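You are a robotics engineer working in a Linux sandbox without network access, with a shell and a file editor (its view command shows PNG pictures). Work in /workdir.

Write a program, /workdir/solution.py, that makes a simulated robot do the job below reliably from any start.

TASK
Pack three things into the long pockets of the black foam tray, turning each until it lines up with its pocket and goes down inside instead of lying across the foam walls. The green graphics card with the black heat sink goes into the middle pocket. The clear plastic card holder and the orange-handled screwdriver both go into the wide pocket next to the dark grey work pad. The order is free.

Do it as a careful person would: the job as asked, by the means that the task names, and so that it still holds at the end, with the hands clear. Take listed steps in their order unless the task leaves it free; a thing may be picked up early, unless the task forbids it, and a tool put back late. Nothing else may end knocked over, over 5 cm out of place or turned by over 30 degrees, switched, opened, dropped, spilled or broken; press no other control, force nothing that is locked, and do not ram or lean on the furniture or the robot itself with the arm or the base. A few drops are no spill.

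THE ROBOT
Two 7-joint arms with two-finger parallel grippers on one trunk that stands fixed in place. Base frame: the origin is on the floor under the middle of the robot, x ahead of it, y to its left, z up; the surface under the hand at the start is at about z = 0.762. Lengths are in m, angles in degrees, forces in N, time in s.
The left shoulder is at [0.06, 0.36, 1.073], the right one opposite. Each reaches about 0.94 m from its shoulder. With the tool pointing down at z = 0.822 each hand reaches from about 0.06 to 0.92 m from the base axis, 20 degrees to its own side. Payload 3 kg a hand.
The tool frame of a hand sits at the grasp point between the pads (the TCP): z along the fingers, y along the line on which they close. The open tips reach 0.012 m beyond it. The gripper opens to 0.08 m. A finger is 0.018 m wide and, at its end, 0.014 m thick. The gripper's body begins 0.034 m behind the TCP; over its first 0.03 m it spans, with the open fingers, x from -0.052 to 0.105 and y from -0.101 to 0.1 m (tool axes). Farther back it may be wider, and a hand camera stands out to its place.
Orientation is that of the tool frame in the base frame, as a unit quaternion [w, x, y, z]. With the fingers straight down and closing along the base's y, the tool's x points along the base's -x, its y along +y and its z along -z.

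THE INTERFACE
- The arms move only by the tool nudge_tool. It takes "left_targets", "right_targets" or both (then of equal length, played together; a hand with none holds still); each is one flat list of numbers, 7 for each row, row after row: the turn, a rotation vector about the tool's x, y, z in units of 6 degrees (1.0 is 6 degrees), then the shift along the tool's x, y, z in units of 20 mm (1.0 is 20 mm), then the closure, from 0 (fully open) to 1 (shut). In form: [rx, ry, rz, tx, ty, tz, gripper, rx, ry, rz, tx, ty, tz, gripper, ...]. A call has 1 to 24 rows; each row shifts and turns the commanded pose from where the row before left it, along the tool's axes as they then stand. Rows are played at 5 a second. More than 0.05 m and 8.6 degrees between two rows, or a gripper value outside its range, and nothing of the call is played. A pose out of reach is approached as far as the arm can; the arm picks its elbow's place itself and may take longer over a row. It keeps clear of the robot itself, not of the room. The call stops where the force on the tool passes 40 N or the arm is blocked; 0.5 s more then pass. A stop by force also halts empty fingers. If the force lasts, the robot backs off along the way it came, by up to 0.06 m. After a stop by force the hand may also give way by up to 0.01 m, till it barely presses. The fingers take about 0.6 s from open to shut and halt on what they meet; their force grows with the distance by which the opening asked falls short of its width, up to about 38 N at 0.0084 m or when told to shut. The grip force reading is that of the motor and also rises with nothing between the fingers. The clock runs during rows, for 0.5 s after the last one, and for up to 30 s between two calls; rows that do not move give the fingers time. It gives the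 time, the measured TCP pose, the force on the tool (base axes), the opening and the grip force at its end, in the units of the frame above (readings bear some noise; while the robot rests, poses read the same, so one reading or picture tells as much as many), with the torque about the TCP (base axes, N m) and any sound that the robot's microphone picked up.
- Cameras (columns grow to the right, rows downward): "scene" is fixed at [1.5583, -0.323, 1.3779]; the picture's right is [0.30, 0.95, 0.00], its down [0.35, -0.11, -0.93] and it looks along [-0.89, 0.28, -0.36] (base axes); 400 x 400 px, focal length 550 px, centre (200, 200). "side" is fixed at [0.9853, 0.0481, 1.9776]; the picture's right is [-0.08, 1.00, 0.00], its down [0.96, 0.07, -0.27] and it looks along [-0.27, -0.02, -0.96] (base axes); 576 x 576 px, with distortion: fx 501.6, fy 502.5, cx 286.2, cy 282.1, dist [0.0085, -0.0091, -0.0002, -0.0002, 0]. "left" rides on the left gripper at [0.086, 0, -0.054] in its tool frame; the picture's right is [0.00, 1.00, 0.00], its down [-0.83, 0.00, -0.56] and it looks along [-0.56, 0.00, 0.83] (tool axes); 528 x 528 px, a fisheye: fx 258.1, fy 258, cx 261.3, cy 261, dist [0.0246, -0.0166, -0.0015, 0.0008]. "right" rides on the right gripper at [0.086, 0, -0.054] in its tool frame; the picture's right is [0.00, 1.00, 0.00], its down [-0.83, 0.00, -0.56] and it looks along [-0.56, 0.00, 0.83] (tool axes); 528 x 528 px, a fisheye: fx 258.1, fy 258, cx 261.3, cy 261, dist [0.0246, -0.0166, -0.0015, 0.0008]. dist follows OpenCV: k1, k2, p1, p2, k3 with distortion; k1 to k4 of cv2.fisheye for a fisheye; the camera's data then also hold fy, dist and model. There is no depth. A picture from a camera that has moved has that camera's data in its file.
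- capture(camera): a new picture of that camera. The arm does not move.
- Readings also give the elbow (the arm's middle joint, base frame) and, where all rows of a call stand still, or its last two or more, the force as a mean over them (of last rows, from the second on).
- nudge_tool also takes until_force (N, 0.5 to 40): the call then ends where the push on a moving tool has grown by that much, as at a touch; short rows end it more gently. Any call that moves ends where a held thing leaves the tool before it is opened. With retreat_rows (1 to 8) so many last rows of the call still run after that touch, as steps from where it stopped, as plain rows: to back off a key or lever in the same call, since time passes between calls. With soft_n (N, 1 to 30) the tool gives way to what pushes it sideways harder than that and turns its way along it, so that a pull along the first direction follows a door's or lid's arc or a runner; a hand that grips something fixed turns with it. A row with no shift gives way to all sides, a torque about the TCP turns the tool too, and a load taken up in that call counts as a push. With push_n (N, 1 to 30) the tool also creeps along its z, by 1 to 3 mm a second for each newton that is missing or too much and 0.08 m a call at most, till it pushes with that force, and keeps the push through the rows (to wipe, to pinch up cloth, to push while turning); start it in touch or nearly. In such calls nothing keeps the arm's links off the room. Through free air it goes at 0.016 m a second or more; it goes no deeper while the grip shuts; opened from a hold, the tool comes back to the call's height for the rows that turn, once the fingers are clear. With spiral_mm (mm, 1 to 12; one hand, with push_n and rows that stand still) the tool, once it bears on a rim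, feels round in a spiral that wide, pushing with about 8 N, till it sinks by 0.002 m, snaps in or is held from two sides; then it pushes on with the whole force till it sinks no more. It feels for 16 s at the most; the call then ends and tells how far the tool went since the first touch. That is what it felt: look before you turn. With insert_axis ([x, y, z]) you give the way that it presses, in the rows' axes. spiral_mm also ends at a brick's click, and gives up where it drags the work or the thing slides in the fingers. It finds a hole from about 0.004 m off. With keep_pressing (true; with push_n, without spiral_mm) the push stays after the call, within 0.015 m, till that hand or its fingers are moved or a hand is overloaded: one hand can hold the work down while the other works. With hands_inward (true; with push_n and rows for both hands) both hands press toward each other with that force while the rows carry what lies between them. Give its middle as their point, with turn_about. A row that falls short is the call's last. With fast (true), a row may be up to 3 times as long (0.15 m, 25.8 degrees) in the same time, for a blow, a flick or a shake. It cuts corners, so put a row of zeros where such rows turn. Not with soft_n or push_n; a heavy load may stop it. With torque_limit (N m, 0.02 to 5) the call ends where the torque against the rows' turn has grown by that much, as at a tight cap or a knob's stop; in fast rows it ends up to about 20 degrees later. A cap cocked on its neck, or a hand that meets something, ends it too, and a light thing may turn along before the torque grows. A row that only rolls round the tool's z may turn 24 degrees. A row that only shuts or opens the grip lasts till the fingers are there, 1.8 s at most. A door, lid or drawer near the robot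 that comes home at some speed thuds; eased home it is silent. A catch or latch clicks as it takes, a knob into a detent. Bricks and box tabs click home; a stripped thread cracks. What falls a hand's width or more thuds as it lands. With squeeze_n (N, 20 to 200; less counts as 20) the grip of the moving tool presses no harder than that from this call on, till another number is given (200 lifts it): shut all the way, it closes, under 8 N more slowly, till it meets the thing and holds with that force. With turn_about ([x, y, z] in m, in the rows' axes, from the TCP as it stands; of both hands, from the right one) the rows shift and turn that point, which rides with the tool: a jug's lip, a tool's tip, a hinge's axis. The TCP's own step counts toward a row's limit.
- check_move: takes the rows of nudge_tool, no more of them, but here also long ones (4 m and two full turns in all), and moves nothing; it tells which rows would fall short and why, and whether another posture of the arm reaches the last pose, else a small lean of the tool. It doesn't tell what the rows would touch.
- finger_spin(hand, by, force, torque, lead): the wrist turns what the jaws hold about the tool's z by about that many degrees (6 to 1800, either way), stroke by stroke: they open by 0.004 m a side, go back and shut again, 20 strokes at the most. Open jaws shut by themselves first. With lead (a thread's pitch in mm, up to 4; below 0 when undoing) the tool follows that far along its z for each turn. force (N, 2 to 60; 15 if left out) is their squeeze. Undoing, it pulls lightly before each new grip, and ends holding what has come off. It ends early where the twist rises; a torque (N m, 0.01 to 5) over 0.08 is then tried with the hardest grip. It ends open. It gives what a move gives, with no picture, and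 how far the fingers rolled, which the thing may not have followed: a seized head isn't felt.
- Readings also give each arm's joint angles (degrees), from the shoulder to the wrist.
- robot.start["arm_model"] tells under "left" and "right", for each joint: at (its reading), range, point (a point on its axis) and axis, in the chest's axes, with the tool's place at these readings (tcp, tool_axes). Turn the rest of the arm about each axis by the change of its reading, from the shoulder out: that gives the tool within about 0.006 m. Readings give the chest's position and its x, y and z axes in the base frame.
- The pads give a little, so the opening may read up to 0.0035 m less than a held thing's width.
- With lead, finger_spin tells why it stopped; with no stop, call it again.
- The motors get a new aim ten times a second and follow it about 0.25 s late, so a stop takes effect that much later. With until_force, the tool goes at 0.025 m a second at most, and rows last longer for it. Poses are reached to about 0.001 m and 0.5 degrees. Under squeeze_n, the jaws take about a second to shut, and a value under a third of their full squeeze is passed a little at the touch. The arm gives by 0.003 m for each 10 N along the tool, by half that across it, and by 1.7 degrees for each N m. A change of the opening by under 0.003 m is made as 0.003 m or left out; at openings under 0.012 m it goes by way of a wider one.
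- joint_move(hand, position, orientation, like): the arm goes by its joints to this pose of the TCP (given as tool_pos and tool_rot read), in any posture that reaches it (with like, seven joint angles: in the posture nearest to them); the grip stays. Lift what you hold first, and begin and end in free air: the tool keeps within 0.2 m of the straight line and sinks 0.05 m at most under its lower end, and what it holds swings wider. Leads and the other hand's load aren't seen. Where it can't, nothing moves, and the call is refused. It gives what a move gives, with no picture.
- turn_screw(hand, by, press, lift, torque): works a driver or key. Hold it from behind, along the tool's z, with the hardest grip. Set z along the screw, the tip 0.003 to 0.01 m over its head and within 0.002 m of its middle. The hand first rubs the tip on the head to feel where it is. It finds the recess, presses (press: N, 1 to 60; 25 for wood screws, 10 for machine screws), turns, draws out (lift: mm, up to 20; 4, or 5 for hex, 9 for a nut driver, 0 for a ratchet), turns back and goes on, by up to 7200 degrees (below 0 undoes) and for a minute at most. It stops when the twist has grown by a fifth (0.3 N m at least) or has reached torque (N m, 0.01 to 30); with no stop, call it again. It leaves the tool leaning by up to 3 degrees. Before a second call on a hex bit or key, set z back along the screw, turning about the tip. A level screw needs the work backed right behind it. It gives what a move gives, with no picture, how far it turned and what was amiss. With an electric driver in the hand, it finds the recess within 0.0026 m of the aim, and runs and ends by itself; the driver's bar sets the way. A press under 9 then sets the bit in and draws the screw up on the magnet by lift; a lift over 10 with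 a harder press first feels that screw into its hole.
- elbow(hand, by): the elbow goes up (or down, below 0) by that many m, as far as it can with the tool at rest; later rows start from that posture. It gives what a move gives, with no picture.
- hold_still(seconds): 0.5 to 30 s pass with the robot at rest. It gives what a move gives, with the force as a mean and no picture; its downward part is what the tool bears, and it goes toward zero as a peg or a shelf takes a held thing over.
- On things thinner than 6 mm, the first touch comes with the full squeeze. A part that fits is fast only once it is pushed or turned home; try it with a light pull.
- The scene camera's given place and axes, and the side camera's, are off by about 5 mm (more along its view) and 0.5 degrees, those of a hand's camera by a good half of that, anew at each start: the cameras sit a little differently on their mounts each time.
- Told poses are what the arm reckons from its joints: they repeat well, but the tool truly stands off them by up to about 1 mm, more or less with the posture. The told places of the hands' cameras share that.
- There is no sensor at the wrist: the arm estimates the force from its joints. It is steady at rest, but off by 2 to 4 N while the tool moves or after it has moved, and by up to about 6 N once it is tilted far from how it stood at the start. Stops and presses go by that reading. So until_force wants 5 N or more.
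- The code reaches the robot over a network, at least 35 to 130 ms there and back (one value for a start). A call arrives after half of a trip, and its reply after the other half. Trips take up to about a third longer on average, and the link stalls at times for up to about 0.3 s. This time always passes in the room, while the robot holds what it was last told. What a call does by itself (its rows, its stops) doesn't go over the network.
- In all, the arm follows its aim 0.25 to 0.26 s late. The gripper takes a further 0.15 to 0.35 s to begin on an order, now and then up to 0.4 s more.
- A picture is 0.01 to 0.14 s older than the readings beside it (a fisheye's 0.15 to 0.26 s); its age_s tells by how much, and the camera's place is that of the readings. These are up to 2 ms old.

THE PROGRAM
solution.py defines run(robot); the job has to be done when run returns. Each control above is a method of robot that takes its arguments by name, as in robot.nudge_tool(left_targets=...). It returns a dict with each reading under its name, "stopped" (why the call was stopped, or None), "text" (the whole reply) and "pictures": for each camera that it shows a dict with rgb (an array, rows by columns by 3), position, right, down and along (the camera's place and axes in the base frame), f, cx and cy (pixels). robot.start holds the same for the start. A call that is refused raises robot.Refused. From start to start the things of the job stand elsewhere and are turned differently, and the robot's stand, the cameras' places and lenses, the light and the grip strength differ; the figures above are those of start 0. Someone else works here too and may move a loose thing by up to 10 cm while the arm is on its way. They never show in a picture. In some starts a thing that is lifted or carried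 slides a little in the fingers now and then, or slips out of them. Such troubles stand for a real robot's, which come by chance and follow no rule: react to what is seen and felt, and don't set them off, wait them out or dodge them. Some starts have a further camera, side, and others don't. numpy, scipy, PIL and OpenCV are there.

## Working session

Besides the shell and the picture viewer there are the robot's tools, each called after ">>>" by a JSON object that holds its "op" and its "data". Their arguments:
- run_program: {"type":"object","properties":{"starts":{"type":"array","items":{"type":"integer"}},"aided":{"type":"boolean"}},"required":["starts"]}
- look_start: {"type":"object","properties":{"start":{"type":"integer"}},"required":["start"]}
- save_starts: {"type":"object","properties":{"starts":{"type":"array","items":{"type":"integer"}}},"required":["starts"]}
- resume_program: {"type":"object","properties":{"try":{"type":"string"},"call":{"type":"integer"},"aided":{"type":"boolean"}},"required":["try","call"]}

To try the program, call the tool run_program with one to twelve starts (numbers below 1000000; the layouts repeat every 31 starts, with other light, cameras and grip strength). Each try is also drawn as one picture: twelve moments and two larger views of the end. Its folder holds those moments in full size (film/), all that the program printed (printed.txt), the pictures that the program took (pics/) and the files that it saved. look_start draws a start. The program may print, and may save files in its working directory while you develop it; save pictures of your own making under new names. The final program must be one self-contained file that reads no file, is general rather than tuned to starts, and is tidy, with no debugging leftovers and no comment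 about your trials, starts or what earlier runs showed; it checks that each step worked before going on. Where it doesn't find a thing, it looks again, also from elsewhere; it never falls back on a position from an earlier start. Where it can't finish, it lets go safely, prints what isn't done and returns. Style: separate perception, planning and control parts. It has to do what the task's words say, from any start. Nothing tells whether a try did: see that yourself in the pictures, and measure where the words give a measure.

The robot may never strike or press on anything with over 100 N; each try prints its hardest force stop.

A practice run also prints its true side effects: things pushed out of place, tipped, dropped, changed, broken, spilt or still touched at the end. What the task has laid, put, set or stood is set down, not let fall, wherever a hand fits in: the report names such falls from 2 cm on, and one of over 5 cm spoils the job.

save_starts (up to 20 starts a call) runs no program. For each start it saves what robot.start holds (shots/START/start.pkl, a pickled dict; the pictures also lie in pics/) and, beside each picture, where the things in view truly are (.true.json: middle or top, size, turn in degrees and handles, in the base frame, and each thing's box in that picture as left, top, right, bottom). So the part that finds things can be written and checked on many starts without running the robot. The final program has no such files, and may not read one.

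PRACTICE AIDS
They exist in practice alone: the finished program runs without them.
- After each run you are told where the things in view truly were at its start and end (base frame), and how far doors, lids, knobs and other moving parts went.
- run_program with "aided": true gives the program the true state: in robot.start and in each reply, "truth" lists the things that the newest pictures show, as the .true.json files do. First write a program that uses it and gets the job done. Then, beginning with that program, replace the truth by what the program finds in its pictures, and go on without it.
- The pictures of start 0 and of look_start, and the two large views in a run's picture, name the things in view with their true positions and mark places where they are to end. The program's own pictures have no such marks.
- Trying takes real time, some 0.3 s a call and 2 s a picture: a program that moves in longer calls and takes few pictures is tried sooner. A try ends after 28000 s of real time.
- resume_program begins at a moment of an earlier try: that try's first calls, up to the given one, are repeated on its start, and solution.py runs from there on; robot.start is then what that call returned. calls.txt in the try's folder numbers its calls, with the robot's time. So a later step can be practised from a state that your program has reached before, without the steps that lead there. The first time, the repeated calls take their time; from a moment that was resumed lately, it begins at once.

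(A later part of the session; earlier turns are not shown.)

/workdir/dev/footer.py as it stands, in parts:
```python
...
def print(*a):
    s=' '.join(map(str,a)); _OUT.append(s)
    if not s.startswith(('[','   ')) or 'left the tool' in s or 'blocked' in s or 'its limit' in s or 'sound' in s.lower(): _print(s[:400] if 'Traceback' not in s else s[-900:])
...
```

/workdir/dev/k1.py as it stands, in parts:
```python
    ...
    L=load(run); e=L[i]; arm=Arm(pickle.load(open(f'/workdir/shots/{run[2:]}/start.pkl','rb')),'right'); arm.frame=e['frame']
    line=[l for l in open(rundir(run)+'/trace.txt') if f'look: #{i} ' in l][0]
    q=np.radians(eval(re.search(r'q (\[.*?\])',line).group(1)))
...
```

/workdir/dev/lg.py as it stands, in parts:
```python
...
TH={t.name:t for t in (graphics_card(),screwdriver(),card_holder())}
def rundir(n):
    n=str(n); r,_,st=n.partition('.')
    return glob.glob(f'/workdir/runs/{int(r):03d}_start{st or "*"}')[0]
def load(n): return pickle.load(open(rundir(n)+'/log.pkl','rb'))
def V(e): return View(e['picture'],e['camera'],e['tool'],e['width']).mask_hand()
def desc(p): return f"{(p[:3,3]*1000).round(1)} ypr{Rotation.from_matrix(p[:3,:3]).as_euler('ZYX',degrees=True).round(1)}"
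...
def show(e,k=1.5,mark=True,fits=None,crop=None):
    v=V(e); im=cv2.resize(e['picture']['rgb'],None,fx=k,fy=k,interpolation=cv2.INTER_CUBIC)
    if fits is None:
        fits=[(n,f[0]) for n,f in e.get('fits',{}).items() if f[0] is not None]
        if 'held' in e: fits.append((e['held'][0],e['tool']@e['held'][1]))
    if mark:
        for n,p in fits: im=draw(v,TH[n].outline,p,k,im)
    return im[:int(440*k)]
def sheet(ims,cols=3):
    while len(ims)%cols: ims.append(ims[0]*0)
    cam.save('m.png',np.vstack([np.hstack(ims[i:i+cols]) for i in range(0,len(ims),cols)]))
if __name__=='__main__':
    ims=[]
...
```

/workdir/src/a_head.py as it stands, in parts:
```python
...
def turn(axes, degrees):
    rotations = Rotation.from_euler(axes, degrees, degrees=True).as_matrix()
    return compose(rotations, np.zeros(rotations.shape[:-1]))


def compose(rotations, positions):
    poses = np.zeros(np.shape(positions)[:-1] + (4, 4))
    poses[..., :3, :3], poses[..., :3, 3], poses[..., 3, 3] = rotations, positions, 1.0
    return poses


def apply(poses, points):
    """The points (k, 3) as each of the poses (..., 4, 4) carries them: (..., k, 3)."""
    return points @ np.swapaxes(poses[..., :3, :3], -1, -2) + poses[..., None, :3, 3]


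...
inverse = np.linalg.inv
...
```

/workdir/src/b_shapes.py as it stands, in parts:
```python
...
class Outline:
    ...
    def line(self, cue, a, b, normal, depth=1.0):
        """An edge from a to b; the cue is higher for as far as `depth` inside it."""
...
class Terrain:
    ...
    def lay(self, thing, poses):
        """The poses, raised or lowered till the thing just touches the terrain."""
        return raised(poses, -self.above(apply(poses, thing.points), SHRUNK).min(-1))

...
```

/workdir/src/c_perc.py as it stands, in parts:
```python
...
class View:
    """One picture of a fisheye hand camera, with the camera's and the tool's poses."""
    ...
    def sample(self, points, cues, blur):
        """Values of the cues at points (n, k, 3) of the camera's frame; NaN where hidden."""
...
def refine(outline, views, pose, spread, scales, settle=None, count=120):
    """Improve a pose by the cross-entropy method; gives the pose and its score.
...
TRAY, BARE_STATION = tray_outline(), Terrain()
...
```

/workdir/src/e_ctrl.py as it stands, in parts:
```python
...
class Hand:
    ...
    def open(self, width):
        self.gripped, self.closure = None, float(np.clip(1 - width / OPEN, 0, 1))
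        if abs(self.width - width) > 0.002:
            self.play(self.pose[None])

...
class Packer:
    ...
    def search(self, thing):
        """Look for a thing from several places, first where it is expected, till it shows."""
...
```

```bash
cd /workdir; for s in 21 10; do grep -A9 "DROP cross" runs/016_start$s/trace.txt | grep "look\|sight" | cut -c1-250; done; cd dev; cat > s7.py <<'E'
from lg import *
import re
ims=[]
for r in sys.argv[1:]:
    L=load(r); tr=open(rundir(r)+'/trace.txt').read()
    i=int(re.search(r'look: #(\d+)',tr[tr.index('DROP'):]).group(1))
    for j in (i,i+1,i+2):
        t=[x for x in L[j]['truth'] if 'holder' in x['name']]
        if t: print(r,j,apply(L[j]['frame'],np.array([t[0]['centre']]))[0].round(3)*1000,t[0]['tilt'],t[0]['yaw'],t[0]['foot_top_z'])
        im=show(L[j],1.25,False); cv2.putText(im,f'{r}:{j}',(5,20),0,.6,(255,255,0),1); ims.append(im)
sheet(ims)
E
python s7.py 16.21 16.10 16.12
```

```text
[164s c68] look: #12 right tool [27.6, 17.3, 1005.8] ypr[89.7, 0.2, 0.1] q [12.0, 23.0, 6.0, 98.0, -2.0, 60.0, -26.0] (0.0)
[164s c68] sight: card holder False [27.0, 36.4, 856.1] ypr[7.4, 0.8, 0.7] [0.31, 0.26, 0.26, 0.29, 0.21, 0.29, 0.35, 0.38, 0.36, 0.3, 0.18, 0.17, 0.46, 0.4, 0.21, 0.35] (1.2)
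[164s c68] sight: card holder False [27.0, 36.4, 856.1] ypr[7.4, 0.8, 0.7] [0.42, 0.27, 0.25, 0.36, 0.16, 0.31, 0.34, 0.37, 0.36, 0.17, 0.14, 0.12, 0.36, 0.44, 0.36, 0.47, 0.36, 0.45, 0.36, 0.39, 0.37, 0.35, 0.29, 0.21, 0.3] (4.7)
[174s c70] look: #13 right tool [4.2, 35.4, 1005.9] ypr[0.1, 0.1, 0.2] q [24.0, 24.0, -5.0, 96.0, 3.0, 61.0, 63.0] (0.0)
[174s c70] sight: card holder False [27.0, 36.4, 856.1] ypr[7.4, 0.8, 0.7] [0.43, 0.33, 0.46, 0.43, 0.45, 0.36, 0.38, 0.41, 0.37, 0.49, 0.47, 0.29, 0.49, 0.5, 0.2, 0.22] (1.9)
[174s c70] sight: card holder False [27.0, 36.4, 856.1] ypr[7.4, 0.8, 0.7] [0.43, 0.31, 0.34, 0.35, 0.36, 0.21, 0.34, 0.3, 0.38, 0.32, 0.23, 0.47, 0.44, 0.5, 0.34, 0.37, 0.38, 0.47, 0.45, 0.47, 0.32, 0.2, 0.23] (4.6)
[183s c72] look: #14 right tool [38.6, -30.5, 1221.9] ypr[0.1, 0.1, 0.1] q [20.0, 13.0, -7.0, 80.0, 2.0, 87.0, 58.0] (0.0)
[205s c80] look: #13 left tool [3.9, 29.7, 1004.9] ypr[90.0, -0.0, -0.0] q [42.0, 46.0, -11.0, 60.0, 8.0, 75.0, 77.0] (0.0)
[205s c80] sight: card holder False [4.0, 50.0, 857.4] ypr[-19.3, -1.4, -2.0] [0.33, 0.25, 0.32, 0.12, 0.22, 0.32, 0.17, 0.3, 0.41, 0.21, 0.28, 0.32, 0.44, 0.37, 0.23, 0.41] (1.0)
[205s c80] sight: card holder False [4.0, 50.0, 857.4] ypr[-19.3, -1.4, -2.0] [0.33, 0.26, 0.15, 0.1, 0.31, 0.25, 0.21, 0.3, 0.42, 0.08, 0.17, 0.2, 0.44, 0.37, 0.33, 0.35, 0.33, 0.31, 0.35, 0.3, 0.23, 0.42] (4.6)
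[215s c82] look: #14 left tool [-17.4, 50.4, 1005.3] ypr[-0.3, -0.0, 0.3] q [31.0, 40.0, 3.0, 69.0, -2.0, 71.0, -11.0] (0.0)
[215s c82] sight: card holder False [4.0, 50.0, 857.4] ypr[-19.3, -1.4, -2.0] [0.49, 0.38, 0.43, 0.49, 0.37, 0.34, 0.36, 0.36, 0.36, 0.37, 0.36, 0.38, 0.46, 0.48, 0.25, 0.3] (2.2)
[215s c82] sight: card holder False [4.0, 50.0, 857.4] ypr[-19.3, -1.4, -2.0] [0.17, 0.38, 0.41, 0.22, 0.31, 0.37, 0.31, 0.23, 0.32, 0.31, 0.3, 0.35, 0.45, 0.38, 0.46, 0.47, 0.53, 0.53, 0.34, 0.33, 0.42, 0.33, 0.41, 0.25, 0.37] (4.9)
16.21 12 [-69.  75. 834.] 61 -132.0 [0.762, 0.906]
16.21 13 [-69.  75. 834.] 61 -132.0 [0.762, 0.906]
16.21 14 [-69.  75. 834.] 61 -132.0 [0.762, 0.906]
16.10 13 [-72.  84. 832.] 61 -143.0 [0.752, 0.912]
16.10 14 [-72.  84. 832.] 61 -143.0 [0.752, 0.912]
16.10 15 [-72.  84. 832.] 61 -143.0 [0.752, 0.912]
16.12 15 [-94. -53. 772.] 163 -29.0 [0.728, 0.816]
16.12 16 [-94. -53. 772.] 163 -29.0 [0.728, 0.816]
16.12 17 [-94. -53. 772.] 163 -29.0 [0.728, 0.816]
```

View /workdir/dev/m.png

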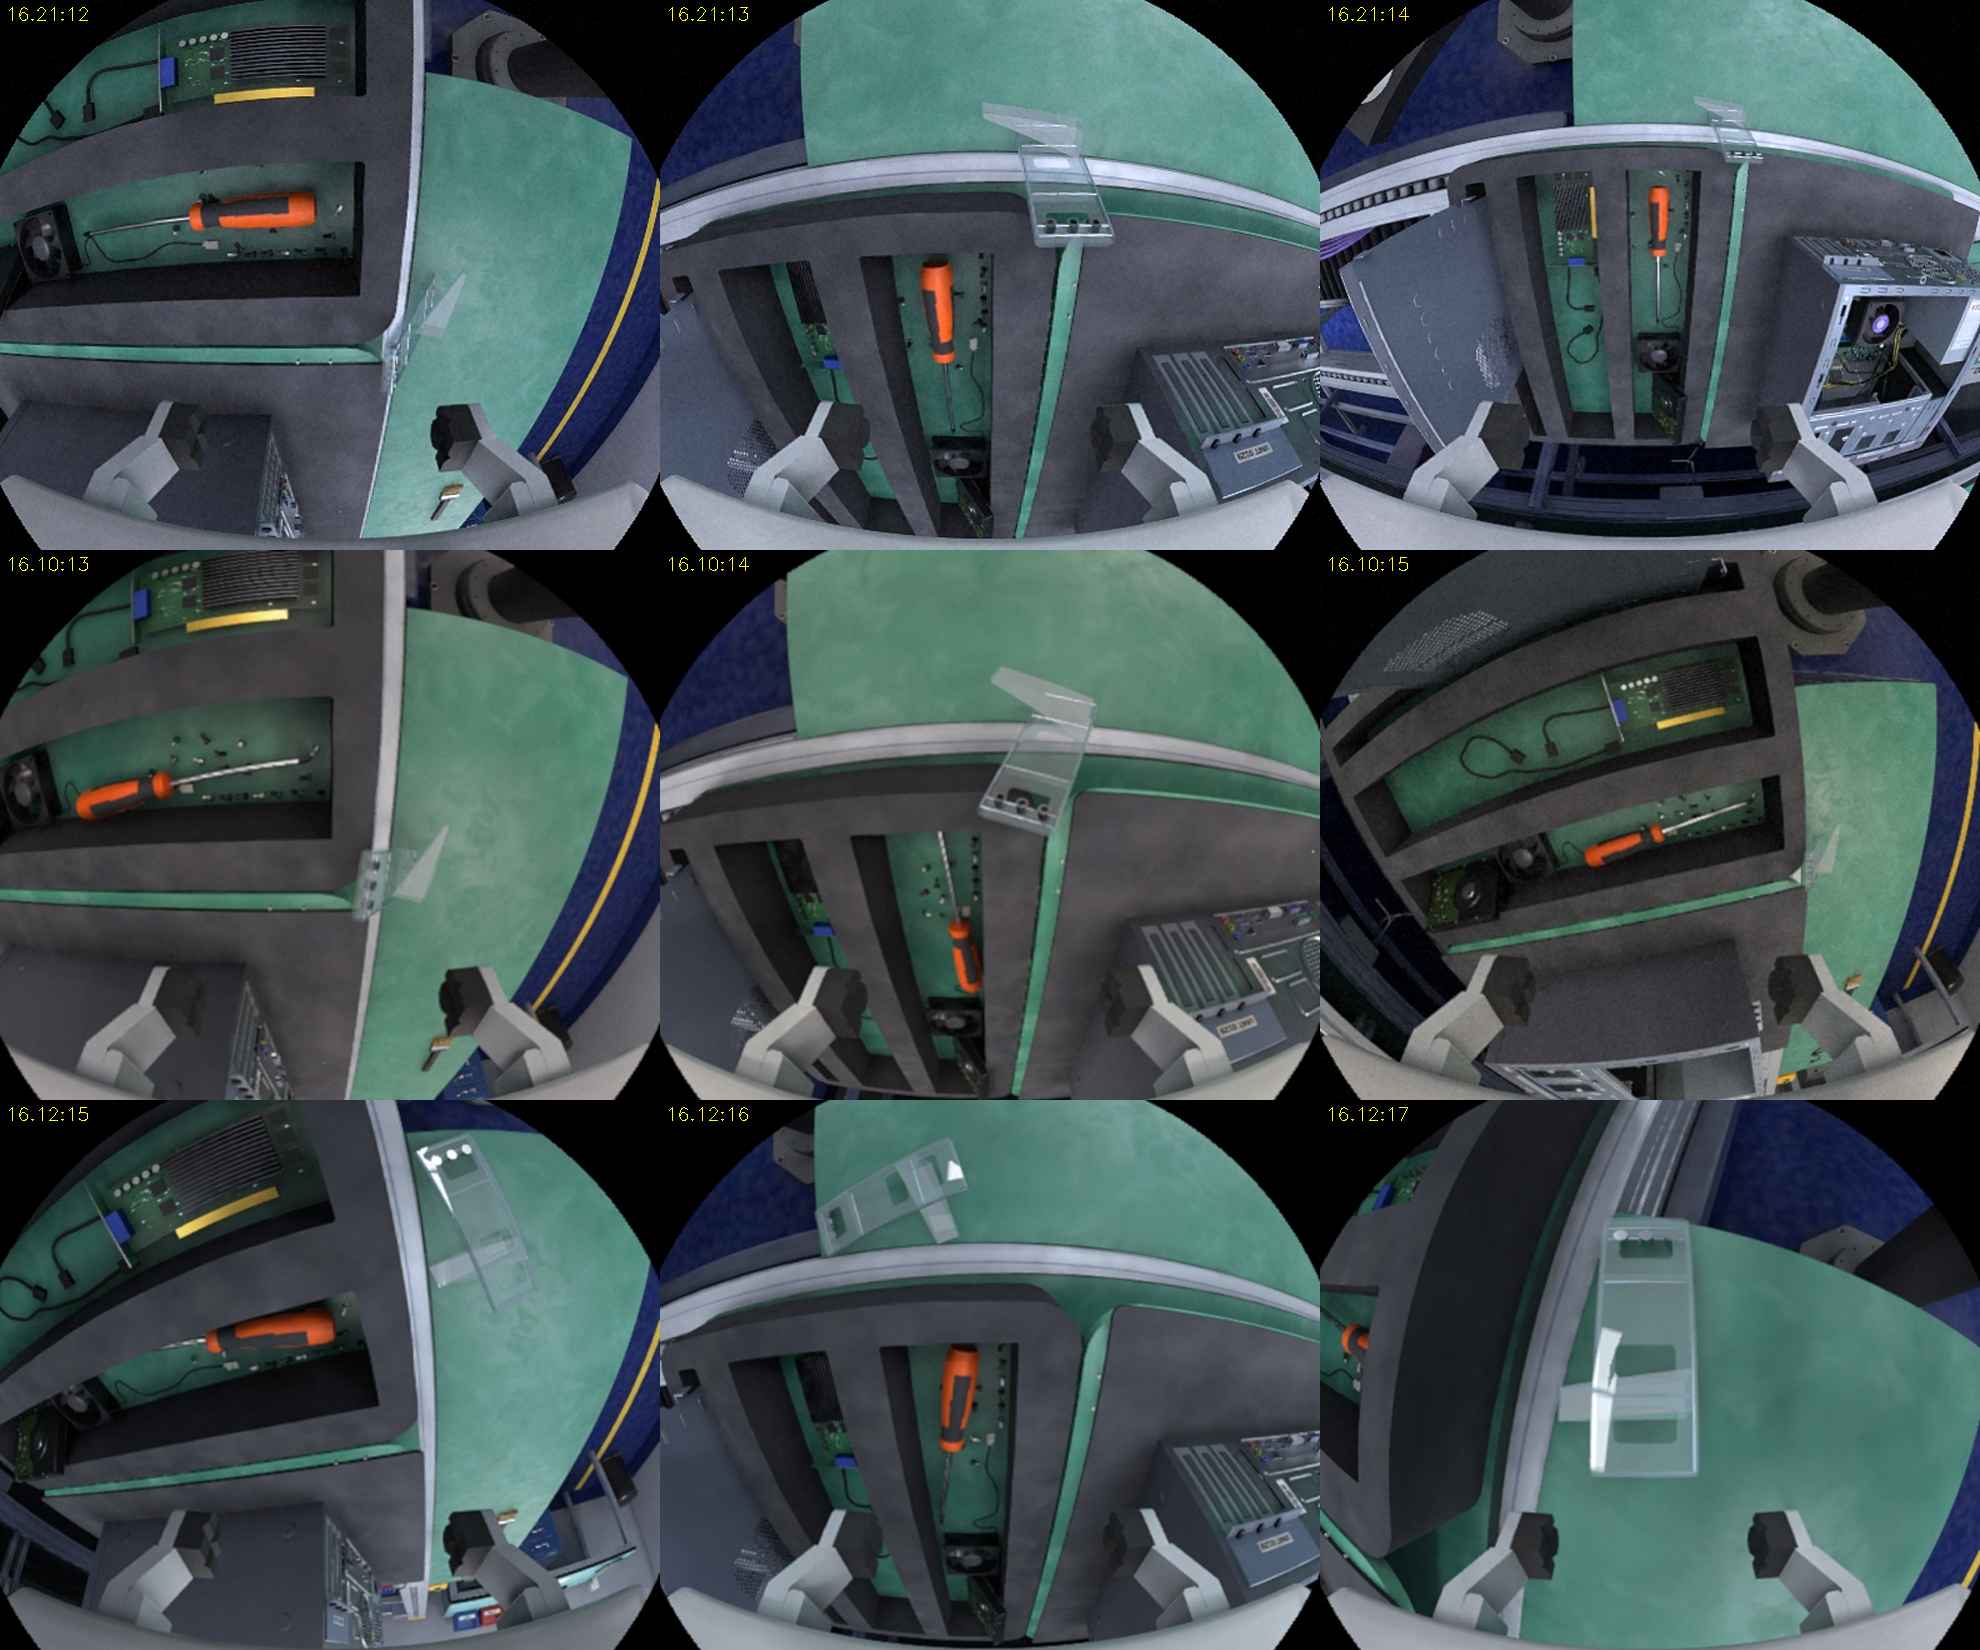

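```bash
cd /workdir/dev; cat > s8.py <<'E'
from lg import *
import time,re
th=TH['card holder']
class Solid(Outline):
    def __init__(s,*a,**k): super().__init__(*a,**k); s.flanks=np.zeros((0,3))
    def side(s,a,b,normal,fa,fb=None,depth=1.):
        n=len(s.points); s.line('pale',a,b,normal,depth); n=len(s.points)-n
        s.flanks=np.vstack([s.flanks,np.linspace(fa,fa if fb is None else fb,n)]); return s
def solid(depth=.002,sp=.005):
    o=Solid(sp)
    for y,s in ((-.012,-1),(.0355,1)): o.side((-.0685,y,.005),(.0685,y,.005),(0,s,0),(0,0,.005),depth=depth)
    for s in (-1,1): o.side((s*.0685,-.012,.005),(s*.0685,.0355,.005),(s,0,0),(0,0,.005),depth=depth)
    for x,s in ((-.0392,-1),(-.019,1)):
        o.side((x,-.038,.044),(x,.033,.018),(s,0,0),(0,0,.001),(0,0,.013),depth=.004)
        o.side((x,-.038,.044),(x,.0,.030),(s,0,0),(0,0,.001),(0,0,.007),depth=.004)
    o.side((-.0392,-.038,.044),(-.019,-.038,.044),(0,-1,.3),(0,0,.001),depth=.004)
    return o
_r=View.responses
def responses(self,outline,poses,scale,every=1):
    if not isinstance(outline,Solid): return _r(self,outline,poses,scale,every)
    seen=np.float32(inverse(self.camera)@poses)
    p,n,f,cues=(np.float32(a[::every]) for a in (outline.points,outline.normals,outline.flanks,outline.cues)); cues=outline.cues[::every]
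    p,n,f=apply(seen,p),n@np.swapaxes(seen[:,:3,:3],1,2),f@np.swapaxes(seen[:,:3,:3],1,2)
    f=f*-np.sign((p*n).sum(-1,keepdims=True)*(p*f).sum(-1,keepdims=True))
    d=np.cross(n,f); d/=np.linalg.norm(d,axis=-1,keepdims=True)+1e-12
    p=p+f; r=p/np.linalg.norm(p,axis=-1,keepdims=True)
    m=np.cross(d,r); w=np.linalg.norm(m,axis=-1,keepdims=True)+1e-9
    m=m/w*np.sign((m*(n+f*200)).sum(-1,keepdims=True))
    blur=.5*scale*self.picture['f']/np.linalg.norm(seen[:,:3,3],axis=1).mean()
    step=self.sample(p-np.minimum(scale,outline.depths[::every])[:,None]*m,cues,blur)-self.sample(p+scale*m,cues,blur)
    return np.minimum(1,1.3*w[...,0])*step/np.sqrt(1+step*step)
View.responses=responses
def first(r):
    tr=open(rundir(r)+'/trace.txt').read()
    return int(re.search(r'look: #(\d+)',tr[tr.rindex('DROP'):]).group(1))
if __name__=='__main__':
  S=solid(); out={}; ims=[]
  for r,inits in (('16.21',[(0,-61,0)]),('16.10',[(-10,-60,0)]),('15.3',list(itertools.product((-130,-110,-90,-70),(-60,-45),(-80,-60,-40))))):
    L=load(r); i=first(r); vs=[V(L[j]) for j in range(i,i+4)]
    t=[x for x in L[i]['truth'] if 'holder' in x['name']][0]
    c=apply(L[i]['frame'],np.array([t['centre']]))[0]; mid=np.array([0,-.001,.022])
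    fits=[refine(S,vs,compose(turn('ZYX',y)[:3,:3],c-turn('ZYX',y)[:3,:3]@mid),(.004,.004,.004,6,6,6),(.005,.003,.002,.0015)) for y in inits*(3 if len(inits)==1 else 1)]
    p,sc=max(fits,key=lambda f:f[1]); out[r]=p
    print(r,desc(p),round(sc,2),desc(BARE_STATION.lay(th,p)))
    for o in (th.outline,S): print('   ',[round(float(refine(o,[V(L[j])],p,(.001,.001,0,0,0,1),(.003,.0018))[1]),2) for j in range(i,i+10)])
    ims+=[show(L[j],1.25,fits=[('card holder',p)]) for j in range(i,i+3)]
  pickle.dump(out,open('trueposes.pkl','wb')); sheet(ims)
E
python s8.py
```

```text
16.21 [-48.9  79.5 823.8] ypr[ -2.6 -60.9  10. ] 0.35 [-48.9  79.5 822.8] ypr[ -2.6 -60.9  10. ]
    [0.16, 0.34, 0.26, 0.11, 0.47, 0.69, 0.04, 0.52, 0.0, 0.15]
    [0.35, 0.59, 0.44, 0.29, 0.7, 0.87, 0.16, 0.83, 0.0, 0.22]
16.10 [-51.7  84.5 819.5] ypr[-37.9 -53.3  36.4] 0.48 [-51.7  84.5 821.2] ypr[-37.9 -53.3  36.4]
    [0.15, 0.46, 0.15, 0.57, 0.16, 0.73, 0.05, 0.71, 0.0, 0.11]
    [0.39, 0.69, 0.33, 0.74, 0.32, 0.85, 0.48, 0.85, 0.0, 0.08]
15.3 [  6.2 -12.  858.6] ypr[-97.7 -53.2 -57.5] 0.65 [  6.2 -12.  853.7] ypr[-97.7 -53.2 -57.5]
    [0.19, 0.25, 0.14, 0.48, 0.3, 0.29, 0.41, 0.43, 0.0, 0.35]
    [0.58, 0.59, 0.78, 0.8, 0.4, 0.57, 0.44, 0.42, 0.0, 0.61]
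```

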